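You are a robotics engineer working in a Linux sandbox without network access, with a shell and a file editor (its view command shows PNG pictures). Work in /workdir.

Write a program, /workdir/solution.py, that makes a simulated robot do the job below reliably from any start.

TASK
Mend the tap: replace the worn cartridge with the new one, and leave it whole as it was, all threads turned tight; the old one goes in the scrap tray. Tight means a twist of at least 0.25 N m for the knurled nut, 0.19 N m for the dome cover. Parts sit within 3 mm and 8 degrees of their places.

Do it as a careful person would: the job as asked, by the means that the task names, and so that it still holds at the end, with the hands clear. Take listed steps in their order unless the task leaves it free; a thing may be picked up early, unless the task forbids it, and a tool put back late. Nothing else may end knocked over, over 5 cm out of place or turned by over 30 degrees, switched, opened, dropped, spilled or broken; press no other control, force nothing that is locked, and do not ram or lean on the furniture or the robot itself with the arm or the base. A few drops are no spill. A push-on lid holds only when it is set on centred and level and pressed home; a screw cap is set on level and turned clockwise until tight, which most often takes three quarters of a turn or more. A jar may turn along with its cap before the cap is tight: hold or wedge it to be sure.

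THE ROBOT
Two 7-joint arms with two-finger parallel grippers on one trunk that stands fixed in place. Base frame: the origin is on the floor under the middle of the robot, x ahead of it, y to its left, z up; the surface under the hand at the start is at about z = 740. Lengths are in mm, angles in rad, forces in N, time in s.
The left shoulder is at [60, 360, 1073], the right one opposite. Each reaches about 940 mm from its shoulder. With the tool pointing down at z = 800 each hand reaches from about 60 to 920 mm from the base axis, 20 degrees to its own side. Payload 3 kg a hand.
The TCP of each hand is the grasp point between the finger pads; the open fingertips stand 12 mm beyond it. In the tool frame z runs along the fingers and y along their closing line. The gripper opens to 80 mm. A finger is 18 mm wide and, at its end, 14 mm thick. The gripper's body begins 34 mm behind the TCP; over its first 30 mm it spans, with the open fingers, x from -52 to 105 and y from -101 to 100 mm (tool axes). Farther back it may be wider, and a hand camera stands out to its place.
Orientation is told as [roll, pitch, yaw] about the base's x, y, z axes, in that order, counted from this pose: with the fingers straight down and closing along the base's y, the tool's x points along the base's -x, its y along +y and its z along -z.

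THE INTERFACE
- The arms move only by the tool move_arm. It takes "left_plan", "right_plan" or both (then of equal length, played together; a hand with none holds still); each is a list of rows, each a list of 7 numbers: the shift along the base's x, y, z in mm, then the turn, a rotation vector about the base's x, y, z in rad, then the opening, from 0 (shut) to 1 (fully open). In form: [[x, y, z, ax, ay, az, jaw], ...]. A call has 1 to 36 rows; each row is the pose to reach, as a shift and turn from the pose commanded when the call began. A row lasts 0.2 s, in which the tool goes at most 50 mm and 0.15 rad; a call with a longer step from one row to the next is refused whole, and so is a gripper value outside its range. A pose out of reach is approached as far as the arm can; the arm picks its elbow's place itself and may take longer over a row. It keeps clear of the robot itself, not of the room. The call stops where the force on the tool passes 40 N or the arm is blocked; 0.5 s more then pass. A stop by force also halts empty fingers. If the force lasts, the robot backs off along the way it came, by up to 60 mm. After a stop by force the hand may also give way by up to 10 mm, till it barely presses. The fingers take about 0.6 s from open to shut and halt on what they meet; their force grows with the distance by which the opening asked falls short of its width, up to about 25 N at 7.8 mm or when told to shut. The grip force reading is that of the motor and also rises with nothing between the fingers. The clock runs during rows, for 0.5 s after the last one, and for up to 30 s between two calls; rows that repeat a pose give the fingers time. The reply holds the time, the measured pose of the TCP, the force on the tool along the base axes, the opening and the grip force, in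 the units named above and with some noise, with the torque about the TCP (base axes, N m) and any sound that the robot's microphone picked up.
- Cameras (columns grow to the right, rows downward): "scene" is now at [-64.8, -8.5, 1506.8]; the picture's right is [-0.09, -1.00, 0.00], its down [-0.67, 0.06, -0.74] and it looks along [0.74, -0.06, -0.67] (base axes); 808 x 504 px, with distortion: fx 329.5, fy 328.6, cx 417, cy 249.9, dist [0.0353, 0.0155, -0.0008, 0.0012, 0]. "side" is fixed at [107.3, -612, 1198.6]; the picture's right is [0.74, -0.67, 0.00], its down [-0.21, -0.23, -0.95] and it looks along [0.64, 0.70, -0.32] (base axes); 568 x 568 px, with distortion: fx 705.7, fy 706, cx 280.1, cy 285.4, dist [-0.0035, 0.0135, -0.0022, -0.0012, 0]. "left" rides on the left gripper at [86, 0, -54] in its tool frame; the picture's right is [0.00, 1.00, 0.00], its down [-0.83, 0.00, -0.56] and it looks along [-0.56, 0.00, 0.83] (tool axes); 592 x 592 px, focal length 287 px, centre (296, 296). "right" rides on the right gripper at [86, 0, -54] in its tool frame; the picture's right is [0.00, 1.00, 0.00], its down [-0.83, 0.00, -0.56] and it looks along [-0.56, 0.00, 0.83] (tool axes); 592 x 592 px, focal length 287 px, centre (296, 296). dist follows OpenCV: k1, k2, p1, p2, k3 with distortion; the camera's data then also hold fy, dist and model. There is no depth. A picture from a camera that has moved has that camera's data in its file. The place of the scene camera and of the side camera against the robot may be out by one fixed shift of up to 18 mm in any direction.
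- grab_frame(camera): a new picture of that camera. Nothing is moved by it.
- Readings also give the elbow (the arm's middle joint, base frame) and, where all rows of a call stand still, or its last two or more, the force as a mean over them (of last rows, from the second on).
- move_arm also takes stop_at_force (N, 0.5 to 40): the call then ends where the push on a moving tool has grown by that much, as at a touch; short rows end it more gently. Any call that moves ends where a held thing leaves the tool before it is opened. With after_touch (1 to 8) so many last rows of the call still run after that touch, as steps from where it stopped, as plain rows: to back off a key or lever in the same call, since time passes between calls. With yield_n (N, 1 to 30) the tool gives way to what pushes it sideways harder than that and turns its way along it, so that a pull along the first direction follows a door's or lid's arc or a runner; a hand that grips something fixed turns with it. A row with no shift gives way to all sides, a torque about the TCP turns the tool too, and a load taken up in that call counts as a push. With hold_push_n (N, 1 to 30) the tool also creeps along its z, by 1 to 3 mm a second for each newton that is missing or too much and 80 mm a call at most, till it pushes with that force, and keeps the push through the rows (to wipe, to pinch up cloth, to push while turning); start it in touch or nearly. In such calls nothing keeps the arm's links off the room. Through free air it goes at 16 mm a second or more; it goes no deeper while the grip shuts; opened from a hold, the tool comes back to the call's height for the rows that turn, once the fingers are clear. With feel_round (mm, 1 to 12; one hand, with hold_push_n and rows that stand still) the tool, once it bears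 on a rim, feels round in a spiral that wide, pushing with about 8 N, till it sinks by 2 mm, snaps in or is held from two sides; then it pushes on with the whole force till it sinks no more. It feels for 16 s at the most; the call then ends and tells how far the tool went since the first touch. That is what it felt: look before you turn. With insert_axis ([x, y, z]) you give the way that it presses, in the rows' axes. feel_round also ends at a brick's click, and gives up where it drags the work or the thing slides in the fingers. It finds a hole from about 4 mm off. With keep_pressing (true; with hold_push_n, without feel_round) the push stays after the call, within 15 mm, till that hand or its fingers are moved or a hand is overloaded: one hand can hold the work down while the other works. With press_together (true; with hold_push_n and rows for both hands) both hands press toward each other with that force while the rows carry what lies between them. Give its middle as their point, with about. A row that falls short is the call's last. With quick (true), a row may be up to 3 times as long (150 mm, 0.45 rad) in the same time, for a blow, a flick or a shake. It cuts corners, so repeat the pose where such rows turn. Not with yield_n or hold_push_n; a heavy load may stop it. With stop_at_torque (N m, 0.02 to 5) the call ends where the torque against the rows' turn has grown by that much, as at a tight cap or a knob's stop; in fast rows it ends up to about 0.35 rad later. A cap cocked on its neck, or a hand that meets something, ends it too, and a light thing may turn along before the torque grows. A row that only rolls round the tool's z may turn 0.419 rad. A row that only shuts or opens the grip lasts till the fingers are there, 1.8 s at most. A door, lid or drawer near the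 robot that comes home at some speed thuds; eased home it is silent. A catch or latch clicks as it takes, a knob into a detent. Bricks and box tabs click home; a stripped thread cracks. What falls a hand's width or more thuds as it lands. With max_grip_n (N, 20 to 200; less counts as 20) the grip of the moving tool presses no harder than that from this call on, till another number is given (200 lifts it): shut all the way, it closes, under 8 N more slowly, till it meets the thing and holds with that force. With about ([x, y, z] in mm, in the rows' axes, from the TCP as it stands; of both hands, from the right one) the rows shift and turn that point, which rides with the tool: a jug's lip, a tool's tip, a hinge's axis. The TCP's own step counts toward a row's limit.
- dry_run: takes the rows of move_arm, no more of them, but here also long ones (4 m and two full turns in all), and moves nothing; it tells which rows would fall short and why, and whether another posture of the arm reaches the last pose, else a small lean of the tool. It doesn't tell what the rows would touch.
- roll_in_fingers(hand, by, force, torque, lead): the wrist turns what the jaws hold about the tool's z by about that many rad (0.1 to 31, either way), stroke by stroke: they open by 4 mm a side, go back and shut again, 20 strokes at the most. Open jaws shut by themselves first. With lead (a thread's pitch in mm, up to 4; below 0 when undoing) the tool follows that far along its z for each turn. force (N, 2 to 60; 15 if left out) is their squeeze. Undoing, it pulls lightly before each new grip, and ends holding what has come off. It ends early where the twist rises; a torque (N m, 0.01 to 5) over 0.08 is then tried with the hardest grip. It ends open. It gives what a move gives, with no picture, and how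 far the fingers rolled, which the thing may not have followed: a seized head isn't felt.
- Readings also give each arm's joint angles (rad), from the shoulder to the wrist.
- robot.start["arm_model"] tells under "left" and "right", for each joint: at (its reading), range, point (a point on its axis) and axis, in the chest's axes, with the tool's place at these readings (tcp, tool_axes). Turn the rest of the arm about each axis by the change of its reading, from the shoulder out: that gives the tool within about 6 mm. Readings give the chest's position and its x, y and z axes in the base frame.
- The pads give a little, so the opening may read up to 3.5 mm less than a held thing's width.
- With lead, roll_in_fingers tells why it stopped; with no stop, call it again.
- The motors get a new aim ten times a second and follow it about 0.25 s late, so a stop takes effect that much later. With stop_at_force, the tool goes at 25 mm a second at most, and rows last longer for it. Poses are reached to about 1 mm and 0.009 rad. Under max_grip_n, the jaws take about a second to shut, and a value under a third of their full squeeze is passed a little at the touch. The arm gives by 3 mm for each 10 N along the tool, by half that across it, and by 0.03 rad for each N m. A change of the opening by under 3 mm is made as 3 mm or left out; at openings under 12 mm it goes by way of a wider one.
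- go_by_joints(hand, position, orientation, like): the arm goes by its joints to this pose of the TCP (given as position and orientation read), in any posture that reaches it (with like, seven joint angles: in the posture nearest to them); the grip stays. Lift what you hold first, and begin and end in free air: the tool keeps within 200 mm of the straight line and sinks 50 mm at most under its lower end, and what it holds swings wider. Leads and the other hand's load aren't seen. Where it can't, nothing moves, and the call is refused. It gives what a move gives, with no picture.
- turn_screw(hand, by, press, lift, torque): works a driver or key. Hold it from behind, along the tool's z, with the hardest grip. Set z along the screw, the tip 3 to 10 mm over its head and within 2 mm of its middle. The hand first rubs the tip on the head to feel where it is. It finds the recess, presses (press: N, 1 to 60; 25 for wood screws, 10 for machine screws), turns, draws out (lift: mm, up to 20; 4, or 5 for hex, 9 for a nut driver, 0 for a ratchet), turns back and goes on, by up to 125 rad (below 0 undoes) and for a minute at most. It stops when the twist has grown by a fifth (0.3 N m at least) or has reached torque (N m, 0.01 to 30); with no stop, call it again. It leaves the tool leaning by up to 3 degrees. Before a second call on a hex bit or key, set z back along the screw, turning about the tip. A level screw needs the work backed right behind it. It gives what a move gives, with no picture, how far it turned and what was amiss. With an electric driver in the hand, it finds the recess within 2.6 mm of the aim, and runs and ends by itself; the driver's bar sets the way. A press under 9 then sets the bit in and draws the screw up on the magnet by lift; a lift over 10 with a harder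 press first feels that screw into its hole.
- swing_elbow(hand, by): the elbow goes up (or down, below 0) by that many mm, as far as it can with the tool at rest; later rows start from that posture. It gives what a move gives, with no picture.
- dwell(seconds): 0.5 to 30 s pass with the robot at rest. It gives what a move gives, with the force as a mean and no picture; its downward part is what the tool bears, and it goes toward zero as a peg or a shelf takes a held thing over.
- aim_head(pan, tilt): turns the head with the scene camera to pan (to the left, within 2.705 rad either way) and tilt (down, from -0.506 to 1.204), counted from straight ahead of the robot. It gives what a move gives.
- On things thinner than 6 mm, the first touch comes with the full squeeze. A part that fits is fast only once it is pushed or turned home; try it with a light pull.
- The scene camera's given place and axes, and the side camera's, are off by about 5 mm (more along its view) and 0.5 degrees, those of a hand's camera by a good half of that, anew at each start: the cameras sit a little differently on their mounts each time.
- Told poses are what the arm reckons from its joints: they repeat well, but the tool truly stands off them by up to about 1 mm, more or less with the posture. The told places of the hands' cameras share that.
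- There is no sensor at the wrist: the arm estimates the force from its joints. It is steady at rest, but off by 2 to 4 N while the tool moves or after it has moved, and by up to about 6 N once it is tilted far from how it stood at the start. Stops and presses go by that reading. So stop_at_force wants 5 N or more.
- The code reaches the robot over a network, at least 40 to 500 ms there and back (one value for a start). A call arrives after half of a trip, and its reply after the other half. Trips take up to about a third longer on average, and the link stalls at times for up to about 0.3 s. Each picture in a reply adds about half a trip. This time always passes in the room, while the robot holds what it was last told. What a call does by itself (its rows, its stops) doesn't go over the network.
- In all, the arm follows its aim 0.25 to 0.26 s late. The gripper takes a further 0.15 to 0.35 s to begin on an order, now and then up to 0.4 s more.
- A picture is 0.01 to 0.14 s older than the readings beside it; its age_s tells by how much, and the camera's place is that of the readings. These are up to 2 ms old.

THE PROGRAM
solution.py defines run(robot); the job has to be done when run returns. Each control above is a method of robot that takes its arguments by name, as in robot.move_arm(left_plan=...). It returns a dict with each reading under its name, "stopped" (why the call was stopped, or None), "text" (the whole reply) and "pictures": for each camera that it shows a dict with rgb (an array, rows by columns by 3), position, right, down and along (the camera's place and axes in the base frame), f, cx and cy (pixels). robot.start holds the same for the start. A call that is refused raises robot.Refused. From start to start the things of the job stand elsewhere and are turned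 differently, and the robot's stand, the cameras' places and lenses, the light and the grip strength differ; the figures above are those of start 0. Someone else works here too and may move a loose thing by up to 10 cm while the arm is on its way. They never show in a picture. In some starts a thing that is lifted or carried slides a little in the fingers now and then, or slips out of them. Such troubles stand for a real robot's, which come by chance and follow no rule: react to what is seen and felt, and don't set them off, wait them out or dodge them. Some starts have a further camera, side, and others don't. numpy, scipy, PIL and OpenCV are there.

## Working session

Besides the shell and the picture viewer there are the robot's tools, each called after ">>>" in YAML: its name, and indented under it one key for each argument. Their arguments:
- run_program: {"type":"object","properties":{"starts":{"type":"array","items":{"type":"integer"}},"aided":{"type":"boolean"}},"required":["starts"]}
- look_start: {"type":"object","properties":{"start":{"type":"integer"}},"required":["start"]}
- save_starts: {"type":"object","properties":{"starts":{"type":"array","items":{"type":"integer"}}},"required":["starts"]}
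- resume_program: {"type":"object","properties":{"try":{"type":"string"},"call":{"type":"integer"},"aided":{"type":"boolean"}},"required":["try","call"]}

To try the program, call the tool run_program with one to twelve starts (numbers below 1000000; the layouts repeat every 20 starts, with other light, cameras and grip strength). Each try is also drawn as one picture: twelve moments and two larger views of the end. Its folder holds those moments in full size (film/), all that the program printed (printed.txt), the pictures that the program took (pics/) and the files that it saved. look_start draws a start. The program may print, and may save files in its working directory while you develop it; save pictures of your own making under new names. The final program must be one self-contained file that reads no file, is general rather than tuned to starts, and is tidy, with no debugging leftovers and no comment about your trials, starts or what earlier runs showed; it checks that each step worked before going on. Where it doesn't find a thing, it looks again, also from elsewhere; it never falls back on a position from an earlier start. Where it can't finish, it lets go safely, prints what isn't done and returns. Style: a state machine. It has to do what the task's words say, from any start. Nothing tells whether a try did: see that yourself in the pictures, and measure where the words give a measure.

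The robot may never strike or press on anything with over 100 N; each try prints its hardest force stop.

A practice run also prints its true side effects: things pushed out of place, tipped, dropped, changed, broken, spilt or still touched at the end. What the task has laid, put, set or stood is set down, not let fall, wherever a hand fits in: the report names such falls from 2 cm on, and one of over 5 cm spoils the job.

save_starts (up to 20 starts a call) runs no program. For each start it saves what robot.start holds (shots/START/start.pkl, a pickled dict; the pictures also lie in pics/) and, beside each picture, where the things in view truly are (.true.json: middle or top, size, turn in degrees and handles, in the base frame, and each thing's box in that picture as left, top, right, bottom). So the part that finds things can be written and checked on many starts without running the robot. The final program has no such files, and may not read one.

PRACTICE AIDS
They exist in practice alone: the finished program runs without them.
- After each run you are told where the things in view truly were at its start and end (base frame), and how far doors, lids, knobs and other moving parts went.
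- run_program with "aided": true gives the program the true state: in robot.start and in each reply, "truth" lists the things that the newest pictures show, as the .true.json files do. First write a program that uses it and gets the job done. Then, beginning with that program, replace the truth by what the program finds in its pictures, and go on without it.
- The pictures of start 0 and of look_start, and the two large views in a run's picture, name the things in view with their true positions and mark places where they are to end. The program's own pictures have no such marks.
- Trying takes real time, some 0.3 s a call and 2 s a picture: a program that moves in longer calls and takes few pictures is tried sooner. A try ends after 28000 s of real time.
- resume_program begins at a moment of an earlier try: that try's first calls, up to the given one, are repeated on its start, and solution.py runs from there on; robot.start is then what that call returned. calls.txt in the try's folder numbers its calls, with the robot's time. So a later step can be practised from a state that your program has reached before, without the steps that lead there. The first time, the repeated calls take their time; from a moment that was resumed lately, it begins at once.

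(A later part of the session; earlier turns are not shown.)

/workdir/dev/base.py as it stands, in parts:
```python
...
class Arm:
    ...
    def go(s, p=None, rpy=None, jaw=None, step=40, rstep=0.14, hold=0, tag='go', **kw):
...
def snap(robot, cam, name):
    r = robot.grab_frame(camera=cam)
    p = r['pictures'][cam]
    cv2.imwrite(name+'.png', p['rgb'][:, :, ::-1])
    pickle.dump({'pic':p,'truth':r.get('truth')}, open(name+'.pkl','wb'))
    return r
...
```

```bash
cd /workdir; d=$(ls -d runs/* | tail -1); echo $d; cut -c1-350 $d/printed.txt | sed "s/'size.*'yaw/yaw/; s/STOP stopped in row/STOP/" | grep -v "^go\|^twist" | head -24; tail -1 $d/calls.txt
```

```text
runs/010_start0
open t 538.6 [689.7, 94.6, 868.6] [-0.003, 0.005, -1.429] F [-0.2, 0.5, 0.3] M [-0.07, 0.05, -0.02] op 64.0 0.0 j7 -0.887  
shut t 542.3 [690.2, 94.7, 868.7] [-0.004, 0.003, -0.731] F [0.4, 0.5, 1.2] M [0.1, -0.28, -0.01] op 48.1 24.4 j7 -0.255  
tight t 544.7 [690.8, 93.9, 869.0] [0.0, 0.005, -0.911] F [-0.7, 0.4, 2.8] M [-0.28, 0.11, -0.71] op 47.7 24.7 j7 -0.414 STOP 5 (left hand): the torque grew by the amount asked; the commanded pose is now the measured one
more t 546.1 [690.6, 94.2, 869.0] [0.0, 0.004, -0.929] F [-1.3, 0.2, 2.3] M [-0.3, 0.11, 0.2] op 47.7 24.7 j7 -0.429  
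open t 547.8 [690.7, 93.8, 869.1] [0.0, 0.004, -0.946] F [-0.2, -0.9, 1.8] M [-0.12, -0.06, -0.3] op 63.6 0.0 j7 -0.445  
shut t 551.5 [691.0, 94.6, 868.6] [0.0, 0.004, -0.244] F [-0.2, 3.2, 0.3] M [-0.06, 0.19, 0.13] op 47.7 25.6 j7 0.192  
tight t 555.5 [691.6, 93.7, 868.5] [0.0, 0.002, -0.621] F [0.2, 1.2, 0.9] M [-0.34, 0.28, -0.34] op 47.7 24.8 j7 -0.152 STOP 9 (left hand): the torque grew by the amount asked; the commanded pose is now the measured one
more t 557.0 [691.6, 93.7, 868.5] [0.0, 0.002, -0.639] F [0.4, -1.0, 0.0] M [0.04, 0.09, 0.56] op 47.7 25.0 j7 -0.166  
open t 558.7 [691.6, 93.6, 868.5] [0.0, 0.002, -0.658] F [0.2, 0.0, 0.5] M [-0.04, 0.12, -0.03] op 63.6 0.0 j7 -0.185  
shut t 562.1 [691.6, 94.9, 868.1] [-0.002, 0.003, 0.044] F [-0.3, 2.6, 0.6] M [0.15, -0.18, 0.09] op 48.1 24.8 j7 0.45  
tight t 563.4 [691.4, 94.9, 868.1] [0.002, 0.003, 0.018] F [0.5, 1.0, 1.2] M [0.26, -0.12, -0.24] op 48.1 25.0 j7 0.429 STOP 2 (left hand): the torque grew by the amount asked; the commanded pose is now the measured one
more t 564.8 [691.4, 94.9, 868.1] [0.0, 0.004, -0.005] F [0.3, 0.2, 0.7] M [-0.32, -0.12, 0.03] op 48.1 25.4 j7 0.408  
open t 566.5 [691.4, 94.9, 868.0] [0.0, 0.004, -0.016] F [0.2, 0.6, 0.9] M [-0.03, -0.08, -0.14] op 64.0 0.0 j7 0.398  
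         [('knurled', [690.0, 95.0, 865.0], -88.0, 0), ('old mix', [626.0, 94.0, 810.0], -90.0, 0)]
roll_in_fingers t 581.3 [690.6, 94.7, 869.5] [0.0, 0.004, -0.166] F [-0.3, 0.1, -0.1] M [0.09, 0.17, -0.01] op 72.5 0.2 j7 0.262 STOP the twist at the wrist rose to the torque asked for
      ['fingers rolled: 0.017', 'strokes: 2', 'stopped: the twist at the wrist rose to the torque asked for']
         [('knurled', [690.0, 95.0, 865.0], -88.0, 0), ('old mix', [626.0, 94.0, 810.0], -90.0, 0)]
         [('dome co', [690.0, 94.0, 919.0], 106.0, 0), ('old mix', [626.0, 94.0, 810.0], -90.0, 0)]
on t 604.4 [689.9, 94.7, 873.1] [-0.002, 0.0, -0.002] F [-0.7, 0.3, 1.2] M [-0.02, 0.08, 0.05] op 54.8 24.9 j7 0.421 STOP 25 (left hand): the force on the tool changed by as much as was asked; the commanded pose now lies on the row's line, as far along as the tool got
         [('dome co', [690.0, 94.0, 872.0], 106.0, 0), ('old mix', [626.0, 94.0, 810.0], -90.0, 0)]
roll_in_fingers t 655.2 [690.3, 94.4, 870.1] [0.0, -0.007, -2.115] F [-0.4, -0.1, 2.0] M [-0.08, 0.27, 0.03] op 69.6 0.1 j7 -1.524 STOP the twist at the wrist rose to the torque asked for
      ['fingers rolled: 12.322', 'strokes: 6', 'stopped: the twist at the wrist rose to the torque asked for']
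         [('dome co', [691.0, 94.0, 869.0], 112.0, 0), ('old mix', [626.0, 95.0, 810.0], -91.0, 0)]
75.95760321617126
322 655.8 s grab_frame
```

```bash
cd /workdir
cat > dev/e10.py <<'E'
def tt(robot,n='mixer lever',name='h'):
    r=snap(robot,'left',name)
    print('        ',[(t['name'][:7],t['centre'],t['yaw'],t['tilt'],t['foot_top_z']) for t in r['truth'] if t['name'] in(n,'old mixer tap')])
def run(robot):
    L, R = Arm(robot,'left'), Arm(robot,'right')
    X,Y=690.3,94.3
    L.go([X,Y,960],jaw=0.85); L.go([690.5,345.3,960],[0,0,0]); L.go([690.5,345.3,790]); L.go([690.5,345.3,767.2],step=8); L.go(jaw=0,hold=1)
    L.go([690.5,345.3,960]); L.go([X,Y,960]); L.go([X,Y,930]); tt(robot,name='h_over')
    for dx,dy,da in ((2,0,0),(0,2,0),(1,0,0),(0,0,0.2),(0,0,0.1),(0,0,0)):
        print('offset',dx,dy,da)
        L.go([X+dx,Y+dy,921],[0,0,da],tag='  above')
        L.go([X+dx,Y+dy,896],step=1.5,stop_at_force=8,tag='  insert'); tt(robot)
        if (dx,dy,da)!=(0,0,0): L.go([L.p[0],L.p[1],924],step=5,tag='  out')
    for k in range(6):
        L.go(L.p-[0,0,2],step=1,tag='push',hold=1)
        if k%2: tt(robot)
        if 'heard' in L.last['text']: break
    L.go(jaw=0.85,hold=1); L.go([X,Y,960]); tt(robot,name='h_end')
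E
cat dev/base.py dev/e10.py > solution.py
```

```text
(no output)
```

>>> resume_program:
  try: "010_start0"
  call: 322
  aided: true

```text
start 0: the program ran to its end; ended at 725 s after 44 calls; force stops 0; side effects: none; picture: runs/011_start0/film.png
truly, at the start (base frame, mm): new cartridge middle [652.0, -59.0, 788.0], turned 171.0 degrees; dome cover middle [690.0, 95.0, 869.0], turned -90.0 degrees; mixer lever middle [651.0, 95.0, 902.0], turned -90.0 degrees; scrap top [670.0, -235.0, 756.0], turned -90.0 degrees; scrap tray middle [670.0, -235.0, 766.0], turned -90.0 degrees; grey work shorts middle [899.0, -179.0, 773.0], its own corners (two of the hem, then the upper outer ends) [[853.0, -169.0, 741.0], [862.0, -298.0, 741.0], [966.0, -298.0, 746.0], [992.0, -149.0, 742.0]], the middle of its top edge [919.0, -255.0, 741.0], 18% lying open; old mixer tap middle [626.0, 95.0, 810.0], turned -90.0 degrees; tap kit board middle [620.0, 95.0, 746.0], turned -90.0 degrees
truly, at the end (base frame, mm): new cartridge middle [689.0, 94.0, 866.0], turned -90.0 degrees; knurled nut middle [691.0, 94.0, 865.0], turned -89.0 degrees; dome cover middle [691.0, 94.0, 869.0], turned 112.0 degrees; mixer lever middle [651.0, 94.0, 903.0], turned -90.0 degrees; worn cartridge middle [518.0, -51.0, 788.0], turned -90.0 degrees; scrap top [670.0, -235.0, 756.0], turned -90.0 degrees; old mixer tap middle [627.0, 95.0, 810.0], turned -91.0 degrees; tap kit board middle [620.0, 95.0, 746.0], turned -90.0 degrees; tap leaflet middle [927.0, 237.0, 873.0], turned -85.0 degrees; scrap tray middle [670.0, -235.0, 766.0], turned -90.0 degrees; grey work shorts middle [899.0, -179.0, 773.0], its own corners (two of the hem, then the upper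 outer ends) [[853.0, -169.0, 741.0], [862.0, -298.0, 741.0], [966.0, -298.0, 746.0], [992.0, -149.0, 742.0]], the middle of its top edge [919.0, -255.0, 741.0], 18% lying open
[-0.05, 0.12, 0.02] op 43.7 25.0 j7 0.546 STOP stopped in row 9 (left hand): the force on the tool changed by as much as was asked; the commanded pose now lies on the row's line, as far along as the tool got
         [('mixer l', [651.0, 90.0, 916.0], -84.0, 1, [898.0, 934.0]), ('old mix', [626.0, 95.0, 810.0], -91.0, 0, [752.0, 868.0])]
  out t 704.3 [690.9, 94.3, 924.0] [-0.004, 0.003, 0.105] F [0.0, 0.4, -1.3] M [-0.16, 0.03, -0.27] op 43.7 24.7 j7 0.546  
offset 0 0 0
  above t 705.5 [691.3, 94.8, 920.9] [0.004, 0.002, 0.0] F [0.1, -0.1, -0.4] M [0.02, 0.06, 0.01] op 43.7 25.1 j7 0.452  
  insert t 708.1 [690.6, 94.1, 914.2] [0.002, 0.002, 0.0] F [0.0, 0.0, -1.2] M [0.05, 0.16, -0.06] op 43.7 24.8 j7 0.456 STOP stopped in row 8 (left hand): the force on the tool changed by as much as was asked; the commanded pose now lies on the row's line, as far along as the tool got
         [('mixer l', [651.0, 93.0, 916.0], -90.0, 1, [898.0, 934.0]), ('old mix', [626.0, 95.0, 810.0], -91.0, 0, [752.0, 868.0])]
push t 710.6 [690.7, 94.3, 912.5] [0.004, 0.003, 0.0] F [-3.2, 0.5, 0.5] M [0.06, 0.15, -0.05] op 43.7 25.0 j7 0.454  
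push t 712.2 [690.6, 94.2, 910.3] [0.002, 0.002, 0.0] F [0.3, -0.3, 0.1] M [-0.03, 0.14, 0.0] op 43.7 23.8 j7 0.456  
         [('mixer l', [651.0, 94.0, 912.0], -90.0, 1, [895.0, 930.0]), ('old mix', [626.0, 95.0, 810.0], -91.0, 0, [752.0, 868.0])]
push t 714.6 [690.4, 95.0, 907.6] [0.004, 0.003, 0.0] F [-3.5, 0.4, 0.8] M [-0.07, 0.07, 0.07] op 43.7 25.1 j7 0.454  
push t 716.2 [690.6, 94.5, 906.9] [0.002, 0.003, 0.0] F [-4.1, 0.5, 2.1] M [-0.11, 0.04, 0.07] op 43.7 25.1 j7 0.454  
         [('mixer l', [651.0, 94.0, 909.0], -90.0, 1, [891.0, 927.0]), ('old mix', [626.0, 95.0, 810.0], -91.0, 0, [752.0, 868.0])]
push t 718.5 [690.5, 94.2, 904.5] [0.002, 0.003, 0.0] F [-4.3, 0.6, 1.5] M [-0.13, -0.01, 0.07] op 43.7 24.3 j7 0.456  
push t 720.0 [690.6, 94.4, 902.6] [0.004, 0.003, 0.0] F [-4.4, 0.9, 1.2] M [-0.11, -0.02, 0.09] op 43.7 24.8 j7 0.456  
         [('mixer l', [651.0, 94.0, 905.0], -90.0, 1, [887.0, 922.0]), ('old mix', [627.0, 95.0, 810.0], -91.0, 0, [752.0, 868.0])]
go t 722.5 [690.6, 94.3, 902.4] [0.002, -0.002, 0.0] F [-0.8, -0.2, 0.3] M [-0.09, -0.04, 0.08] op 67.7 0.0 j7 0.457  
go t 723.8 [691.2, 94.7, 959.2] [0.002, -0.002, 0.0] F [-0.4, -1.0, -0.3] M [0.05, -0.09, -0.15] op 67.7 0.2 j7 0.449  
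         [('mixer l', [651.0, 94.0, 903.0], -90.0, 0, [886.0, 920.0]), ('old mix', [627.0, 95.0, 810.0], -91.0, 0, [752.0, 868.0])]
```

```bash
cd /workdir; d=$(ls -d runs/* | tail -1); echo $d; cut -c1-200 $d/printed.txt | sed "s/'size.*'yaw/yaw/; s/STOP stopped in row.*/STOP/" | grep -v "^go\|^twist\|above" | head -24; tail -1 $d/calls.txt
```

```text
runs/011_start0
         [('mixer l', [651.0, 94.0, 932.0], -90.0, 0, [915.0, 949.0]), ('old mix', [626.0, 95.0, 810.0], -91.0, 0, [752.0, 868.0])]
offset 2 0 0
  insert t 677.7 [691.2, 93.7, 915.2] [-0.002, 0.0, -0.003] F [-1.2, -0.1, 0.1] M [0.07, 0.26, 0.15] op 43.7 25.3 j7 0.449 STOP
         [('mixer l', [652.0, 93.0, 917.0], -90.0, 0, [900.0, 934.0]), ('old mix', [626.0, 95.0, 810.0], -91.0, 0, [752.0, 868.0])]
  out t 679.8 [692.2, 93.9, 924.4] [-0.003, 0.0, -0.003] F [-1.3, -0.7, -0.9] M [-0.01, -0.04, -0.12] op 43.7 25.1 j7 0.447  
offset 0 2 0
  insert t 683.8 [691.2, 95.8, 915.2] [-0.002, -0.002, 0.0] F [-0.6, -0.4, 1.5] M [-0.08, 0.22, -0.02] op 43.7 24.9 j7 0.45 STOP
         [('mixer l', [652.0, 95.0, 917.0], -90.0, 0, [900.0, 934.0]), ('old mix', [626.0, 95.0, 810.0], -91.0, 0, [752.0, 868.0])]
  out t 685.9 [691.6, 96.8, 924.2] [-0.002, -0.002, 0.0] F [0.1, 0.7, -1.0] M [-0.12, 0.28, -0.07] op 43.7 25.3 j7 0.449  
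offset 1 0 0
  insert t 689.7 [690.9, 95.1, 914.6] [-0.002, -0.002, 0.0] F [-0.9, -0.1, 0.7] M [-0.09, 0.03, 0.02] op 43.7 24.8 j7 0.452 STOP
         [('mixer l', [652.0, 95.0, 916.0], -90.0, 0, [899.0, 933.0]), ('old mix', [626.0, 95.0, 810.0], -91.0, 0, [752.0, 868.0])]
  out t 692.0 [691.1, 95.2, 924.4] [-0.002, -0.002, 0.0] F [0.7, 0.6, -1.5] M [-0.14, 0.18, -0.03] op 43.7 25.0 j7 0.45  
offset 0 0 0.2
  insert t 696.0 [690.3, 94.1, 914.8] [0.005, 0.003, 0.197] F [-2.0, 0.5, 0.4] M [-0.2, -0.16, 0.09] op 43.7 24.9 j7 0.639 STOP
         [('mixer l', [652.0, 86.0, 917.0], -78.0, 1, [899.0, 934.0]), ('old mix', [626.0, 95.0, 810.0], -91.0, 0, [752.0, 868.0])]
  out t 698.2 [690.5, 93.7, 923.8] [0.005, 0.002, 0.197] F [-0.4, -0.7, -1.8] M [-0.12, 0.04, -0.17] op 43.7 25.2 j7 0.639  
offset 0 0 0.1
  insert t 702.1 [690.1, 94.3, 914.4] [-0.004, 0.003, 0.105] F [-0.5, 0.0, 1.5] M [-0.05, 0.12, 0.02] op 43.7 25.0 j7 0.546 STOP
         [('mixer l', [651.0, 90.0, 916.0], -84.0, 1, [898.0, 934.0]), ('old mix', [626.0, 95.0, 810.0], -91.0, 0, [752.0, 868.0])]
  out t 704.3 [690.9, 94.3, 924.0] [-0.004, 0.003, 0.105] F [0.0, 0.4, -1.3] M [-0.16, 0.03, -0.27] op 43.7 24.7 j7 0.546  
offset 0 0 0
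  insert t 708.1 [690.6, 94.1, 914.2] [0.002, 0.002, 0.0] F [0.0, 0.0, -1.2] M [0.05, 0.16, -0.06] op 43.7 24.8 j7 0.456 STOP
         [('mixer l', [651.0, 93.0, 916.0], -90.0, 1, [898.0, 934.0]), ('old mix', [626.0, 95.0, 810.0], -91.0, 0, [752.0, 868.0])]
366 724.3 s grab_frame
```

```bash
cd /workdir; cat > dev/e11.py <<'E'
def tt(robot,n='mixer lever',name='h'):
    r=snap(robot,'left',name)
    print('        ',[(t['name'][:7],t['centre'],t['yaw'],t['tilt'],t['foot_top_z']) for t in r['truth'] if t['name'] in(n,'old mixer tap')])
def run(robot):
    L, R = Arm(robot,'left'), Arm(robot,'right')
    X,Y=690.3,94.3
    L.go([X,Y,901.5],jaw=0.85,step=20); L.go(jaw=0,hold=1)
    for k in range(9):
        L.go(L.p-[0,0,1.5],step=1,tag='push',hold=1)
        if 'heard' in L.last['text']: break
    tt(robot)
    L.go([X,Y,900],step=2); L.go([X,Y,903.5],step=1,tag='tug',hold=1); L.go([X,Y,900],step=2)
    L.go(jaw=0.85,hold=1); L.go([X,Y,960]); tt(robot,name='h_end')
E
cat dev/base.py dev/e11.py > solution.py
```

```text
(no output)
```

>>> resume_program:
  try: "011_start0"
  call: 366
  aided: true

```text
start 0: the program ran to its end; ended at 753 s after 18 calls; force stops 0; side effects: none; picture: runs/012_start0/film.png
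truly, at the start (base frame, mm): new cartridge middle [652.0, -59.0, 788.0], turned 171.0 degrees; dome cover middle [690.0, 95.0, 869.0], turned -90.0 degrees; mixer lever middle [651.0, 95.0, 902.0], turned -90.0 degrees; scrap top [670.0, -235.0, 756.0], turned -90.0 degrees; scrap tray middle [670.0, -235.0, 766.0], turned -90.0 degrees; grey work shorts middle [899.0, -179.0, 773.0], its own corners (two of the hem, then the upper outer ends) [[853.0, -169.0, 741.0], [862.0, -298.0, 741.0], [966.0, -298.0, 746.0], [992.0, -149.0, 742.0]], the middle of its top edge [919.0, -255.0, 741.0], 18% lying open; old mixer tap middle [626.0, 95.0, 810.0], turned -90.0 degrees; tap kit board middle [620.0, 95.0, 746.0], turned -90.0 degrees
truly, at the end (base frame, mm): new cartridge middle [689.0, 94.0, 866.0], turned -90.0 degrees; dome cover middle [691.0, 94.0, 869.0], turned 112.0 degrees; mixer lever middle [651.0, 94.0, 903.0], turned -90.0 degrees; worn cartridge middle [518.0, -51.0, 788.0], turned -90.0 degrees; scrap top [670.0, -235.0, 756.0], turned -90.0 degrees; old mixer tap middle [627.0, 95.0, 810.0], turned -91.0 degrees; tap kit board middle [620.0, 95.0, 746.0], turned -90.0 degrees; tap leaflet middle [927.0, 237.0, 873.0], turned -85.0 degrees; scrap tray middle [670.0, -235.0, 766.0], turned -90.0 degrees; grey work shorts middle [899.0, -179.0, 773.0], its own corners (two of the hem, then the upper outer ends) [[853.0, -169.0, 741.0], [862.0, -298.0, 741.0], [966.0, -298.0, 746.0], [992.0, -149.0, 742.0]], the middle of its top edge [919.0, -255.0, 741.0], 18% lying open
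go t 726.1 [690.2, 93.5, 901.1] [0.002, -0.002, -0.002] F [0.1, 0.2, 0.8] M [-0.12, 0.17, -0.03] op 67.7 0.2 j7 0.457  
go t 728.3 [690.3, 94.2, 901.2] [0.004, -0.002, 0.0] F [0.0, 2.7, 0.7] M [-0.1, 0.14, -0.01] op 43.7 24.9 j7 0.459  
push t 729.9 [690.3, 94.1, 901.1] [0.004, -0.002, 0.0] F [-0.9, 3.2, 2.5] M [-0.12, 0.16, -0.01] op 43.7 24.7 j7 0.459  
push t 731.5 [690.3, 94.1, 901.1] [0.004, -0.002, 0.0] F [-2.3, 3.9, 6.0] M [-0.11, 0.2, -0.02] op 43.7 24.5 j7 0.459  
push t 733.0 [690.3, 94.1, 901.0] [0.004, -0.004, 0.0] F [-2.7, 2.5, 7.6] M [-0.11, 0.22, -0.01] op 43.7 25.4 j7 0.457  
push t 734.6 [690.3, 94.1, 901.0] [0.004, -0.004, 0.0] F [-4.3, 3.2, 11.3] M [-0.11, 0.23, -0.03] op 43.7 24.7 j7 0.457  
push t 736.3 [690.3, 94.1, 901.0] [0.002, -0.004, 0.0] F [-4.9, 3.5, 12.9] M [-0.1, 0.25, -0.03] op 43.7 24.7 j7 0.457  
push t 737.9 [690.4, 94.0, 900.9] [0.002, -0.007, 0.0] F [-6.6, 4.4, 16.3] M [-0.1, 0.24, -0.03] op 43.7 24.9 j7 0.457  
push t 739.4 [690.4, 94.0, 900.8] [0.002, -0.007, 0.0] F [-7.6, 4.6, 18.2] M [-0.07, 0.2, -0.05] op 43.7 25.0 j7 0.457  
push t 741.0 [690.5, 94.0, 900.8] [0.002, -0.009, 0.0] F [-8.3, 5.2, 19.8] M [-0.08, 0.2, -0.04] op 43.7 25.9 j7 0.457  
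push t 742.6 [691.3, 93.9, 898.7] [0.002, -0.011, 0.002] F [-5.7, 3.7, 19.8] M [-0.07, 0.16, 0.06] op 43.7 24.7 j7 0.459  
         [('mixer l', [652.0, 94.0, 903.0], -90.0, 0, [886.0, 920.0]), ('old mix', [627.0, 95.0, 810.0], -91.0, 0, [752.0, 868.0])]
go t 745.5 [690.5, 94.3, 899.3] [0.003, -0.004, 0.002] F [2.4, 2.0, 1.5] M [-0.11, 0.08, 0.05] op 43.7 25.3 j7 0.459  
tug t 747.5 [690.3, 93.7, 902.8] [0.003, -0.002, 0.0] F [-1.0, 0.9, 0.2] M [-0.02, 0.14, -0.13] op 43.7 25.3 j7 0.457  
go t 748.8 [690.9, 94.2, 900.0] [0.003, -0.004, 0.0] F [1.3, 2.2, 1.5] M [0.03, 0.09, -0.03] op 43.7 24.9 j7 0.459  
go t 750.6 [690.0, 93.2, 899.8] [0.003, -0.004, 0.0] F [-0.7, 1.2, 1.6] M [-0.09, 0.09, -0.14] op 67.7 0.0 j7 0.461  
go t 752.0 [690.1, 94.2, 960.0] [0.003, -0.004, 0.002] F [-0.8, -0.6, 0.7] M [-0.13, 0.09, 0.03] op 67.7 0.1 j7 0.45  
         [('mixer l', [651.0, 94.0, 903.0], -90.0, 0, [886.0, 920.0]), ('old mix', [627.0, 95.0, 810.0], -91.0, 0, [752.0, 868.0])]
```

```bash
cd /workdir
cat > dev/e12.py <<'E'
def tt(robot,n='mixer lever',name='h'):
    r=snap(robot,'left',name)
    print('        ',[(t['name'][:7],t['centre'],t['yaw'],t['tilt'],t['foot_top_z']) for t in r['truth'] if t['name'] in(n,'old mixer tap')])
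def run(robot):
    L, R = Arm(robot,'left'), Arm(robot,'right')
    X,Y=690.3,94.3
    L.go(jaw=0,hold=1); L.go([X,Y,938],step=10); L.go([X,Y,925],step=1,stop_at_force=5,tag='touch'); snap(robot,'left','i_touch')
    for k in range(12):
        L.go(L.p-[0,0,1.5],step=1,tag='push',hold=1)
        if 'heard' in L.last['text'] or L.last['stopped']: break
    tt(robot)
    L.go([X,Y,940]); L.go(jaw=0.85,hold=1);  L.go([X,Y,900],step=20); L.go(jaw=0,hold=1)
    L.go([X,Y,903.5],step=1,tag='tug',hold=1); L.go([X,Y,900],step=2)
    L.go(jaw=0.85,hold=1); L.go([X,Y,960]); tt(robot,name='h_end')
E
cat dev/base.py dev/e12.py > solution.py; tail -1 runs/012_start0/calls.txt
```

```text
384 752.4 s grab_frame
```

>>> resume_program:
  try: "012_start0"
  call: 384
  aided: true

```text
start 0: the program ran to its end; ended at 788 s after 22 calls; force stops 0; side effects: none; picture: runs/013_start0/film.png
truly, at the start (base frame, mm): new cartridge middle [652.0, -59.0, 788.0], turned 171.0 degrees; dome cover middle [690.0, 95.0, 869.0], turned -90.0 degrees; mixer lever middle [651.0, 95.0, 902.0], turned -90.0 degrees; scrap top [670.0, -235.0, 756.0], turned -90.0 degrees; scrap tray middle [670.0, -235.0, 766.0], turned -90.0 degrees; grey work shorts middle [899.0, -179.0, 773.0], its own corners (two of the hem, then the upper outer ends) [[853.0, -169.0, 741.0], [862.0, -298.0, 741.0], [966.0, -298.0, 746.0], [992.0, -149.0, 742.0]], the middle of its top edge [919.0, -255.0, 741.0], 18% lying open; old mixer tap middle [626.0, 95.0, 810.0], turned -90.0 degrees; tap kit board middle [620.0, 95.0, 746.0], turned -90.0 degrees
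truly, at the end (base frame, mm): new cartridge middle [689.0, 94.0, 866.0], turned -90.0 degrees; dome cover middle [691.0, 94.0, 869.0], turned 112.0 degrees; mixer lever middle [652.0, 94.0, 902.0], turned -90.0 degrees; worn cartridge middle [518.0, -51.0, 788.0], turned -90.0 degrees; scrap top [670.0, -236.0, 756.0], turned -90.0 degrees; old mixer tap middle [627.0, 95.0, 810.0], turned -91.0 degrees; tap kit board middle [620.0, 94.0, 746.0], turned -90.0 degrees; tap leaflet middle [927.0, 237.0, 873.0], turned -85.0 degrees; scrap tray middle [670.0, -236.0, 766.0], turned -90.0 degrees; grey work shorts middle [899.0, -179.0, 773.0], its own corners (two of the hem, then the upper outer ends) [[853.0, -169.0, 741.0], [862.0, -298.0, 741.0], [966.0, -298.0, 746.0], [992.0, -149.0, 742.0]], the middle of its top edge [919.0, -255.0, 741.0], 18% lying open
4, 0.0] F [-1.1, -0.7, 1.3] M [-0.09, 0.09, -0.01] op 0.0 16.9 j7 0.45  
go t 756.2 [690.3, 93.9, 938.3] [0.003, -0.004, 0.0] F [0.0, 0.3, 1.6] M [-0.13, 0.04, 0.17] op 0.0 17.3 j7 0.452  
touch t 759.7 [690.5, 93.8, 925.0] [0.003, -0.004, 0.0] F [-0.6, -0.2, 2.2] M [-0.13, -0.12, 0.12] op 0.0 17.0 j7 0.456  
push t 762.1 [690.5, 93.7, 925.0] [0.003, -0.004, 0.0] F [-0.8, -0.2, 4.1] M [-0.13, -0.12, 0.12] op 0.0 17.5 j7 0.456  
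push t 763.7 [690.5, 93.6, 924.9] [0.003, -0.004, 0.0] F [-2.1, 0.5, 7.8] M [-0.12, -0.07, 0.1] op 0.0 17.6 j7 0.456  
push t 765.3 [690.5, 93.5, 924.9] [0.003, -0.004, 0.0] F [-2.8, 0.8, 9.3] M [-0.11, -0.06, 0.1] op 0.0 17.1 j7 0.456  
push t 766.9 [690.6, 93.4, 924.8] [0.003, -0.004, 0.0] F [-3.9, 1.3, 12.7] M [-0.1, -0.01, 0.1] op 0.0 17.5 j7 0.456  
push t 768.6 [690.6, 93.4, 924.8] [0.002, -0.004, 0.0] F [-4.3, 0.2, 14.2] M [-0.12, 0.01, 0.1] op 0.0 17.8 j7 0.454  
push t 770.2 [690.6, 93.4, 924.7] [0.002, -0.004, 0.0] F [-5.7, 0.7, 17.8] M [-0.09, 0.04, 0.09] op 0.0 17.6 j7 0.454  
push t 771.8 [690.6, 93.0, 924.7] [0.003, -0.004, 0.0] F [-6.4, 2.3, 19.5] M [-0.04, 0.06, 0.1] op 0.0 17.2 j7 0.456  
push t 773.4 [690.7, 93.5, 923.6] [0.002, -0.004, 0.0] F [-7.2, 2.9, 21.5] M [-0.09, 0.05, 0.12] op 0.0 17.3 j7 0.452  
      ['heard: snap']
         [('mixer l', [652.0, 94.0, 902.0], -90.0, 0, [885.0, 919.0]), ('old mix', [627.0, 95.0, 810.0], -91.0, 0, [752.0, 868.0])]
go t 775.3 [690.3, 93.8, 939.0] [0.003, -0.002, 0.0] F [-0.7, -0.2, -0.5] M [-0.03, -0.19, 0.03] op 0.0 17.5 j7 0.452  
go t 777.5 [690.3, 94.2, 939.9] [0.003, -0.004, 0.0] F [-1.2, -0.3, 0.6] M [0.02, -0.15, 0.04] op 67.7 0.1 j7 0.452  
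go t 778.8 [689.7, 93.9, 900.0] [0.003, -0.004, 0.0] F [-0.3, -0.1, 1.2] M [-0.03, 0.16, 0.01] op 67.7 0.0 j7 0.457  
go t 780.6 [689.7, 94.4, 899.9] [0.005, -0.002, 0.0] F [0.6, 2.7, 0.8] M [0.01, 0.26, -0.02] op 43.7 25.0 j7 0.459  
tug t 782.6 [689.8, 94.4, 899.9] [0.007, -0.002, 0.0] F [-1.6, 2.9, -3.3] M [0.02, 0.06, -0.04] op 43.7 24.5 j7 0.459  
go t 784.0 [689.8, 94.4, 899.9] [0.009, -0.002, 0.0] F [-3.2, 3.8, 1.7] M [0.05, 0.18, -0.03] op 43.7 25.1 j7 0.459  
go t 786.2 [689.8, 94.4, 899.9] [0.009, 0.0, 0.0] F [-0.1, 0.2, 0.8] M [-0.01, 0.15, -0.02] op 67.7 0.1 j7 0.459  
go t 787.6 [690.2, 93.6, 960.3] [0.007, -0.002, 0.002] F [-0.9, -0.3, -1.1] M [0.04, 0.05, -0.04] op 67.7 0.1 j7 0.452  
         [('mixer l', [652.0, 94.0, 902.0], -90.0, 0, [885.0, 919.0]), ('old mix', [627.0, 95.0, 810.0], -91.0, 0, [752.0, 868.0])]
```

```bash
cd /workdir
cat > dev/a1.py <<'E'
import numpy as np, cv2, pickle
from scipy.spatial.transform import Rotation as Rot
def rmat(rpy): return Rot.from_euler('xyz', rpy).as_matrix()
def Rz(a): return rmat([0,0,a])
class Lost(Exception): pass
class Arm:
    def __init__(s, robot, hand):
        s.r, s.h = robot, hand; s.last = robot.start; s.sync(); s.jaw=1.0; s.quiet=True
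    def get(s,k): return np.array(s.last[s.h+'_'+k])
    def show(s, tag):
        r=s.last;h=s.h
        extra=[l[:70] for l in r['text'].split('\n') if not l.startswith(('left','right','time_s','chest','head pan','stops so'))]
        print(tag, 't',r['time_s'], r[h+'_position'], 'e',np.round(s.get('position')-s.p,1), r[h+'_orientation'], 'F', r[h+'_force'], 'Mz', r[h+'_moment'][2], 'op', r[h+'_opening'], r[h+'_grasp_force'], extra or '')
    def sync(s):
        s.p = s.get('position').astype(float); s.R = rmat(s.get('orientation'))
    def go(s, p=None, yaw=None, jaw=None, step=35, rstep=0.14, hold=0, tag=None, **kw):
        p = s.p if p is None else np.array(p, float)
        R = s.R if yaw is None else Rz(yaw)
        if jaw is not None: s.jaw = jaw
        d = p - s.p; w = Rot.from_matrix(R @ s.R.T).as_rotvec()
        if yaw is not None:
            y0=s.yaw(); dy=yaw-y0
            if abs(dy)>2.5:
                s.go(s.p+d/2,y0+dy/2,step=step); return s.go(p,yaw,step=step,hold=hold,tag=tag,**kw)
        n = max(1, int(np.ceil(max(np.linalg.norm(d)/step, np.linalg.norm(w)/rstep))))
        rows = [[*(d*k/n), *(w*k/n), s.jaw] for k in range(1, n+1)]
        rows += [rows[-1]]*hold
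        r = s.r.move_arm(**{s.h+'_plan': [[float(v) for v in row] for row in rows]}, **kw)
        s.last = r; s.p, s.R = p, R
        if tag or r['stopped'] or 'heard' in r['text']: s.show(tag or 'go')
        if r['stopped']: s.sync()
        return r
    def yaw(s):
        y=np.arctan2(s.R[1,0],s.R[0,0])
        if s.h=='left' and y>2.2: y-=2*np.pi
        if s.h=='right' and y<-1.9: y+=2*np.pi
        return y
    def call(s, name, **kw):
        r = getattr(s.r, name)(**kw); s.last = r; s.sync(); s.show(name); return r
    def can(s,p,yaw=None):
        w=np.zeros(3) if yaw is None else np.array([0,0,yaw-s.yaw()])
        return 'every row is in reach' in s.r.dry_run(**{s.h+'_plan':[[*map(float,np.array(p)-s.p),*map(float,w),s.jaw]]})['text']
N=[0]; W={}
NAMES={'lever':'mixer lever','dome':'dome cover','nut':'knurled nut','worn':'worn cartridge','new':'new cartridge','tray':'scrap tray','tap':'old mixer tap'}
def note(tr):
    for t in tr:
        for k,n in NAMES.items():
            if t['name']==n:
                if k in W and k in('new','tray','tap') and np.linalg.norm(np.array(t['centre'])-W[k]['centre'])>4 and k!=HELD[0]: print('   MOVED',k,W[k]['centre'],W[k]['yaw'],'->',t['centre'],t['yaw'])
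                W[k]=t
HELD=[None]
def look(A,name,part=None):
    r=A.r.grab_frame(camera=A.h); p=r['pictures'][A.h]; N[0]+=1
    pickle.dump({'pic':{k:v for k,v in p.items() if k!='rgb'},'truth':r['truth'],'pos':A.get('position'),'ori':A.get('orientation'),'open':A.get('opening'),'hand':A.h},open('%02d_%s.pkl'%(N[0],name),'wb'))
    cv2.imwrite('%02d_%s.png'%(N[0],name),p['rgb'][:,:,::-1])
    note(r['truth'])
    if part:
        t=W.get(part)
        print('   look',name,part,'seen' if any(x['name']==NAMES[part] for x in r['truth']) else 'UNSEEN',t['centre'],t['yaw'],t['tilt'],'rel',np.round(rmat(A.get('orientation')).T@(axis(part)-A.get('position')),1),'op',A.get('opening'),'t',A.last['time_s'])
def axis(k):
    t=W[k]; c=np.array(t['centre'],float); a=np.radians(t['yaw']-90); d=np.array([np.cos(a),np.sin(a),0])
    return c-d*{'lever':39.3,'new':1.5,'worn':1.5,'tap':64}.get(k,0)
def tapxy(): 
    return axis('tap')[:2]
def tapyaw(): return np.radians(W['tap']['yaw']+90)
WID={'lever':44,'dome':55,'nut':49,'worn':24.5,'new':24.5}
GRIP={'lever':15.2,'dome':13.5,'nut':13,'worn':52,'new':52}
SEAT={'lever':886,'dome':859,'nut':862.5,'worn':830,'new':830}
def check(A,k):
    if A.get('opening')<WID[k]-5:
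        print('LOST',k,A.last['time_s']); look(A,'lost',k); A.r.dwell(seconds=2); 
        r=A.r.grab_frame(camera='scene'); print([(t['name'],t['centre'],t['yaw'],t['tilt']) for t in r['truth'] if t['name']==NAMES[k]])
        raise Lost
def setdown(A,k,xy,floor=752):
    A.go([*xy,A.p[2]],0); check(A,k); look(A,k+'_carried',k)
    A.go([*xy,floor+GRIP[k]+14]); check(A,k); look(A,k+'_low',k)
    A.go([*xy,floor+GRIP[k]-4],step=1.2,stop_at_force=6,tag='down'); check(A,k)
    A.go(jaw=(WID[k]+16)/80,hold=1); HELD[0]=None; A.go([*xy,880]); look(A,k+'_parked',k)
def pick(A,k,yaw=0):
    c=axis(k); off=Rz(yaw)@[40,0,0]
    A.go([A.p[0],A.p[1],max(950,A.p[2])]); A.go([*(c+off)[:2],950],yaw,jaw=(WID[k]+24)/80); look(A,k+'_far',k)
    for i in range(3):
        c=axis(k); A.go([*(c+off)[:2],860]); look(A,k+'_near',k)
        if np.linalg.norm(axis(k)-c)<4: break
        A.go([A.p[0],A.p[1],950]);A.go([*(axis(k)+off)[:2],950])
    c=axis(k); A.go([*c[:2],860]); A.go([*c[:2],752+GRIP[k]+10],step=25); A.go([*c[:2],752+GRIP[k]+0.3],step=5); look(A,k+'_around',k)
    A.go(jaw=0,hold=1,tag='grip'); HELD[0]=k; check(A,k); A.go([*c[:2],752+GRIP[k]+30],step=15); look(A,k+'_lifted',k); check(A,k)
    A.go([*c[:2],912+GRIP[k]]); check(A,k)
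def fit(A,k,yaw=None):
    xy=tapxy(); yaw=A.yaw() if yaw is None else yaw
    A.go([*(xy+(Rz(yaw)@[70,0,0])[:2]),912+GRIP[k]],yaw); check(A,k); look(A,k+'_taplook',k)
    top=(868 if k=='new' else 902)+GRIP[k]
    xy=tapxy(); A.go([*xy,912+GRIP[k]]); A.go([*xy,top+6],step=10); check(A,k); look(A,k+'_over',k)
    rel=axis(k)[:2]-A.get('position')[:2]
    tgt=tapxy()-np.where(abs(rel)>1,rel,0)
    A.go([*tgt,top+3],step=1,tag='near')
    end=SEAT[k]+GRIP[k]
    A.go([*A.p[:2],end-2],step=1.5,stop_at_force=8,tag='fit')
    if A.get('position')[2]>end+3:
        A.call('move_arm',**{A.h+'_plan':[[0,0,0,0,0,0,0]]*4},hold_push_n=8,feel_round=3)
        A.go([*A.p[:2],end-2],step=1.5,stop_at_force=8,tag='fit2')
    look(A,k+'_fitted',k); HELD[0]=None
def over(A,name,z=950):
    xy=tapxy(); A.go([A.p[0],A.p[1],max(z,A.p[2])]); A.go([xy[0]+70,xy[1],z],0,jaw=1); look(A,name); xy=tapxy(); A.go([*xy,z])
def twist(A):
    A.go(jaw=0,hold=1); A.go(yaw=A.yaw()-0.12,rstep=0.03,hold=1); m=A.get('moment')[2]; A.go(jaw=0.85,hold=1); print('twist',m-A.get('moment')[2])
def job(robot):
    L,R=Arm(robot,'left'),Arm(robot,'right'); note(robot.start['truth'])
    note(robot.grab_frame(camera='scene')['truth'])
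    R.go([420,-430,1100]); xy=tapxy()
    L.go([xy[0]+20,xy[1],1060],0); look(L,'tap_high')
    for yaw in (1.2,-1.9,0):
        L.go([*(xy+(Rz(yaw)@[50,0,0])[:2]),980],yaw); look(L,'tap_cal')
    xy=tapxy(); L.go([*xy,960],jaw=0.8); L.go([*xy,900],step=20); L.go(jaw=0,hold=1,tag='grip'); HELD[0]='lever'
    for z in range(903,921,3):
        L.go([*xy,z],step=1.5,tag='pull')
        if 'pop' in L.last['text']: break
    L.go([*xy,930],step=5); look(L,'lever_off','lever'); print(W['tap']); check(L,'lever')
    setdown(L,'lever',xy+[-10,270])
    for k,z,spot in (('dome',869.5,[-10,170]),('nut',870.8,[-110,175])):
        over(L,k+'_on'); xy=tapxy(); L.go([*xy,z],jaw=(WID[k]+14)/80,step=25)
        for i in range(4):
            L.call('roll_in_fingers',hand='left',by=-25,force=30,lead=-1.5)
            if L.get('grasp_force')>5: break
        else: raise Lost
        L.jaw=0; HELD[0]=k; look(L,k+'_loose',k); L.go([*L.p[:2],912+GRIP[k]],step=10,tag='lift'); look(L,k+'_off',k); check(L,k)
        setdown(L,k,xy+spot)
    over(L,'worn_on'); xy=tapxy(); L.go([*xy,882],jaw=0.55,step=25); L.go(jaw=0,hold=1,tag='grip'); HELD[0]='worn'; L.go([*xy,940],step=8,tag='lift'); look(L,'worn_off','worn'); check(L,'worn')
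    t=axis('tray')[:2]; d=np.array([60,360])-t; t=t+d/np.linalg.norm(d)*20
    if L.can([*t,808]) and L.can([*t,940]):
        L.go([*t,940]); look(L,'tray','tray'); t=axis('tray')[:2]+d/np.linalg.norm(d)*20; setdown(L,'worn',t,756)
    else:
        print('relay'); spot=xy+[-185,-70]; setdown(L,'worn',spot); L.go([*spot,960]); L.go([xy[0]-100,xy[1]+250,1000])
        pick(R,'worn'); R.go([*axis('tray')[:2],940]); look(R,'tray','tray'); setdown(R,'worn',axis('tray')[:2],756); R.go([*R.p[:2],1000]); R.go([420,-430,1100])
    a=np.radians(W['new']['yaw']+90); a=(a+2.3)%(2*np.pi)-2.3
    py=np.clip(a*0.4,-0.9,0.6) if a<2.6 else -1.2
    pick(L,'new',py); a=np.radians(W['new']['yaw']+90); iy=(py-a+tapyaw()+4.3)%(2*np.pi)-4.3; print('pick yaw',py,'insert yaw',iy)
    fit(L,'new',iy); L.go(jaw=0.55,hold=1); over(L,'new_on')
    for k,tq in (('nut',0.35),('dome',0.3)):
        pick(L,k); fit(L,k,0)
        for i in range(4):
            r=L.call('roll_in_fingers',hand='left',by=25,force=30,lead=1.5,torque=tq)
            if r['stopped']: break
        L.jaw=0.85; twist(L); look(L,k+'_tight',k); over(L,k+'_done')
    a=np.radians(W['lever']['yaw']+90); pick(L,'lever',a); fit(L,'lever',tapyaw()+L.yaw()-np.radians(W['lever']['yaw']+90))
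    L.go(jaw=0.8,hold=1); L.go([*L.p[:2],945]); L.go(jaw=0,hold=1); L.go([*tapxy(),927],step=6)
    for i in range(14):
        L.go(L.p-[0,0,2],step=1,hold=1)
        if 'heard' in L.last['text'] or L.last['stopped']: break
    L.go([*tapxy(),960]); over(L,'end'); look(L,'end','lever'); L.go([500,300,1050])
def run(robot):
    try: job(robot)
    except Lost: pass
E
cp dev/a1.py solution.py
```

```text
(no output)
```

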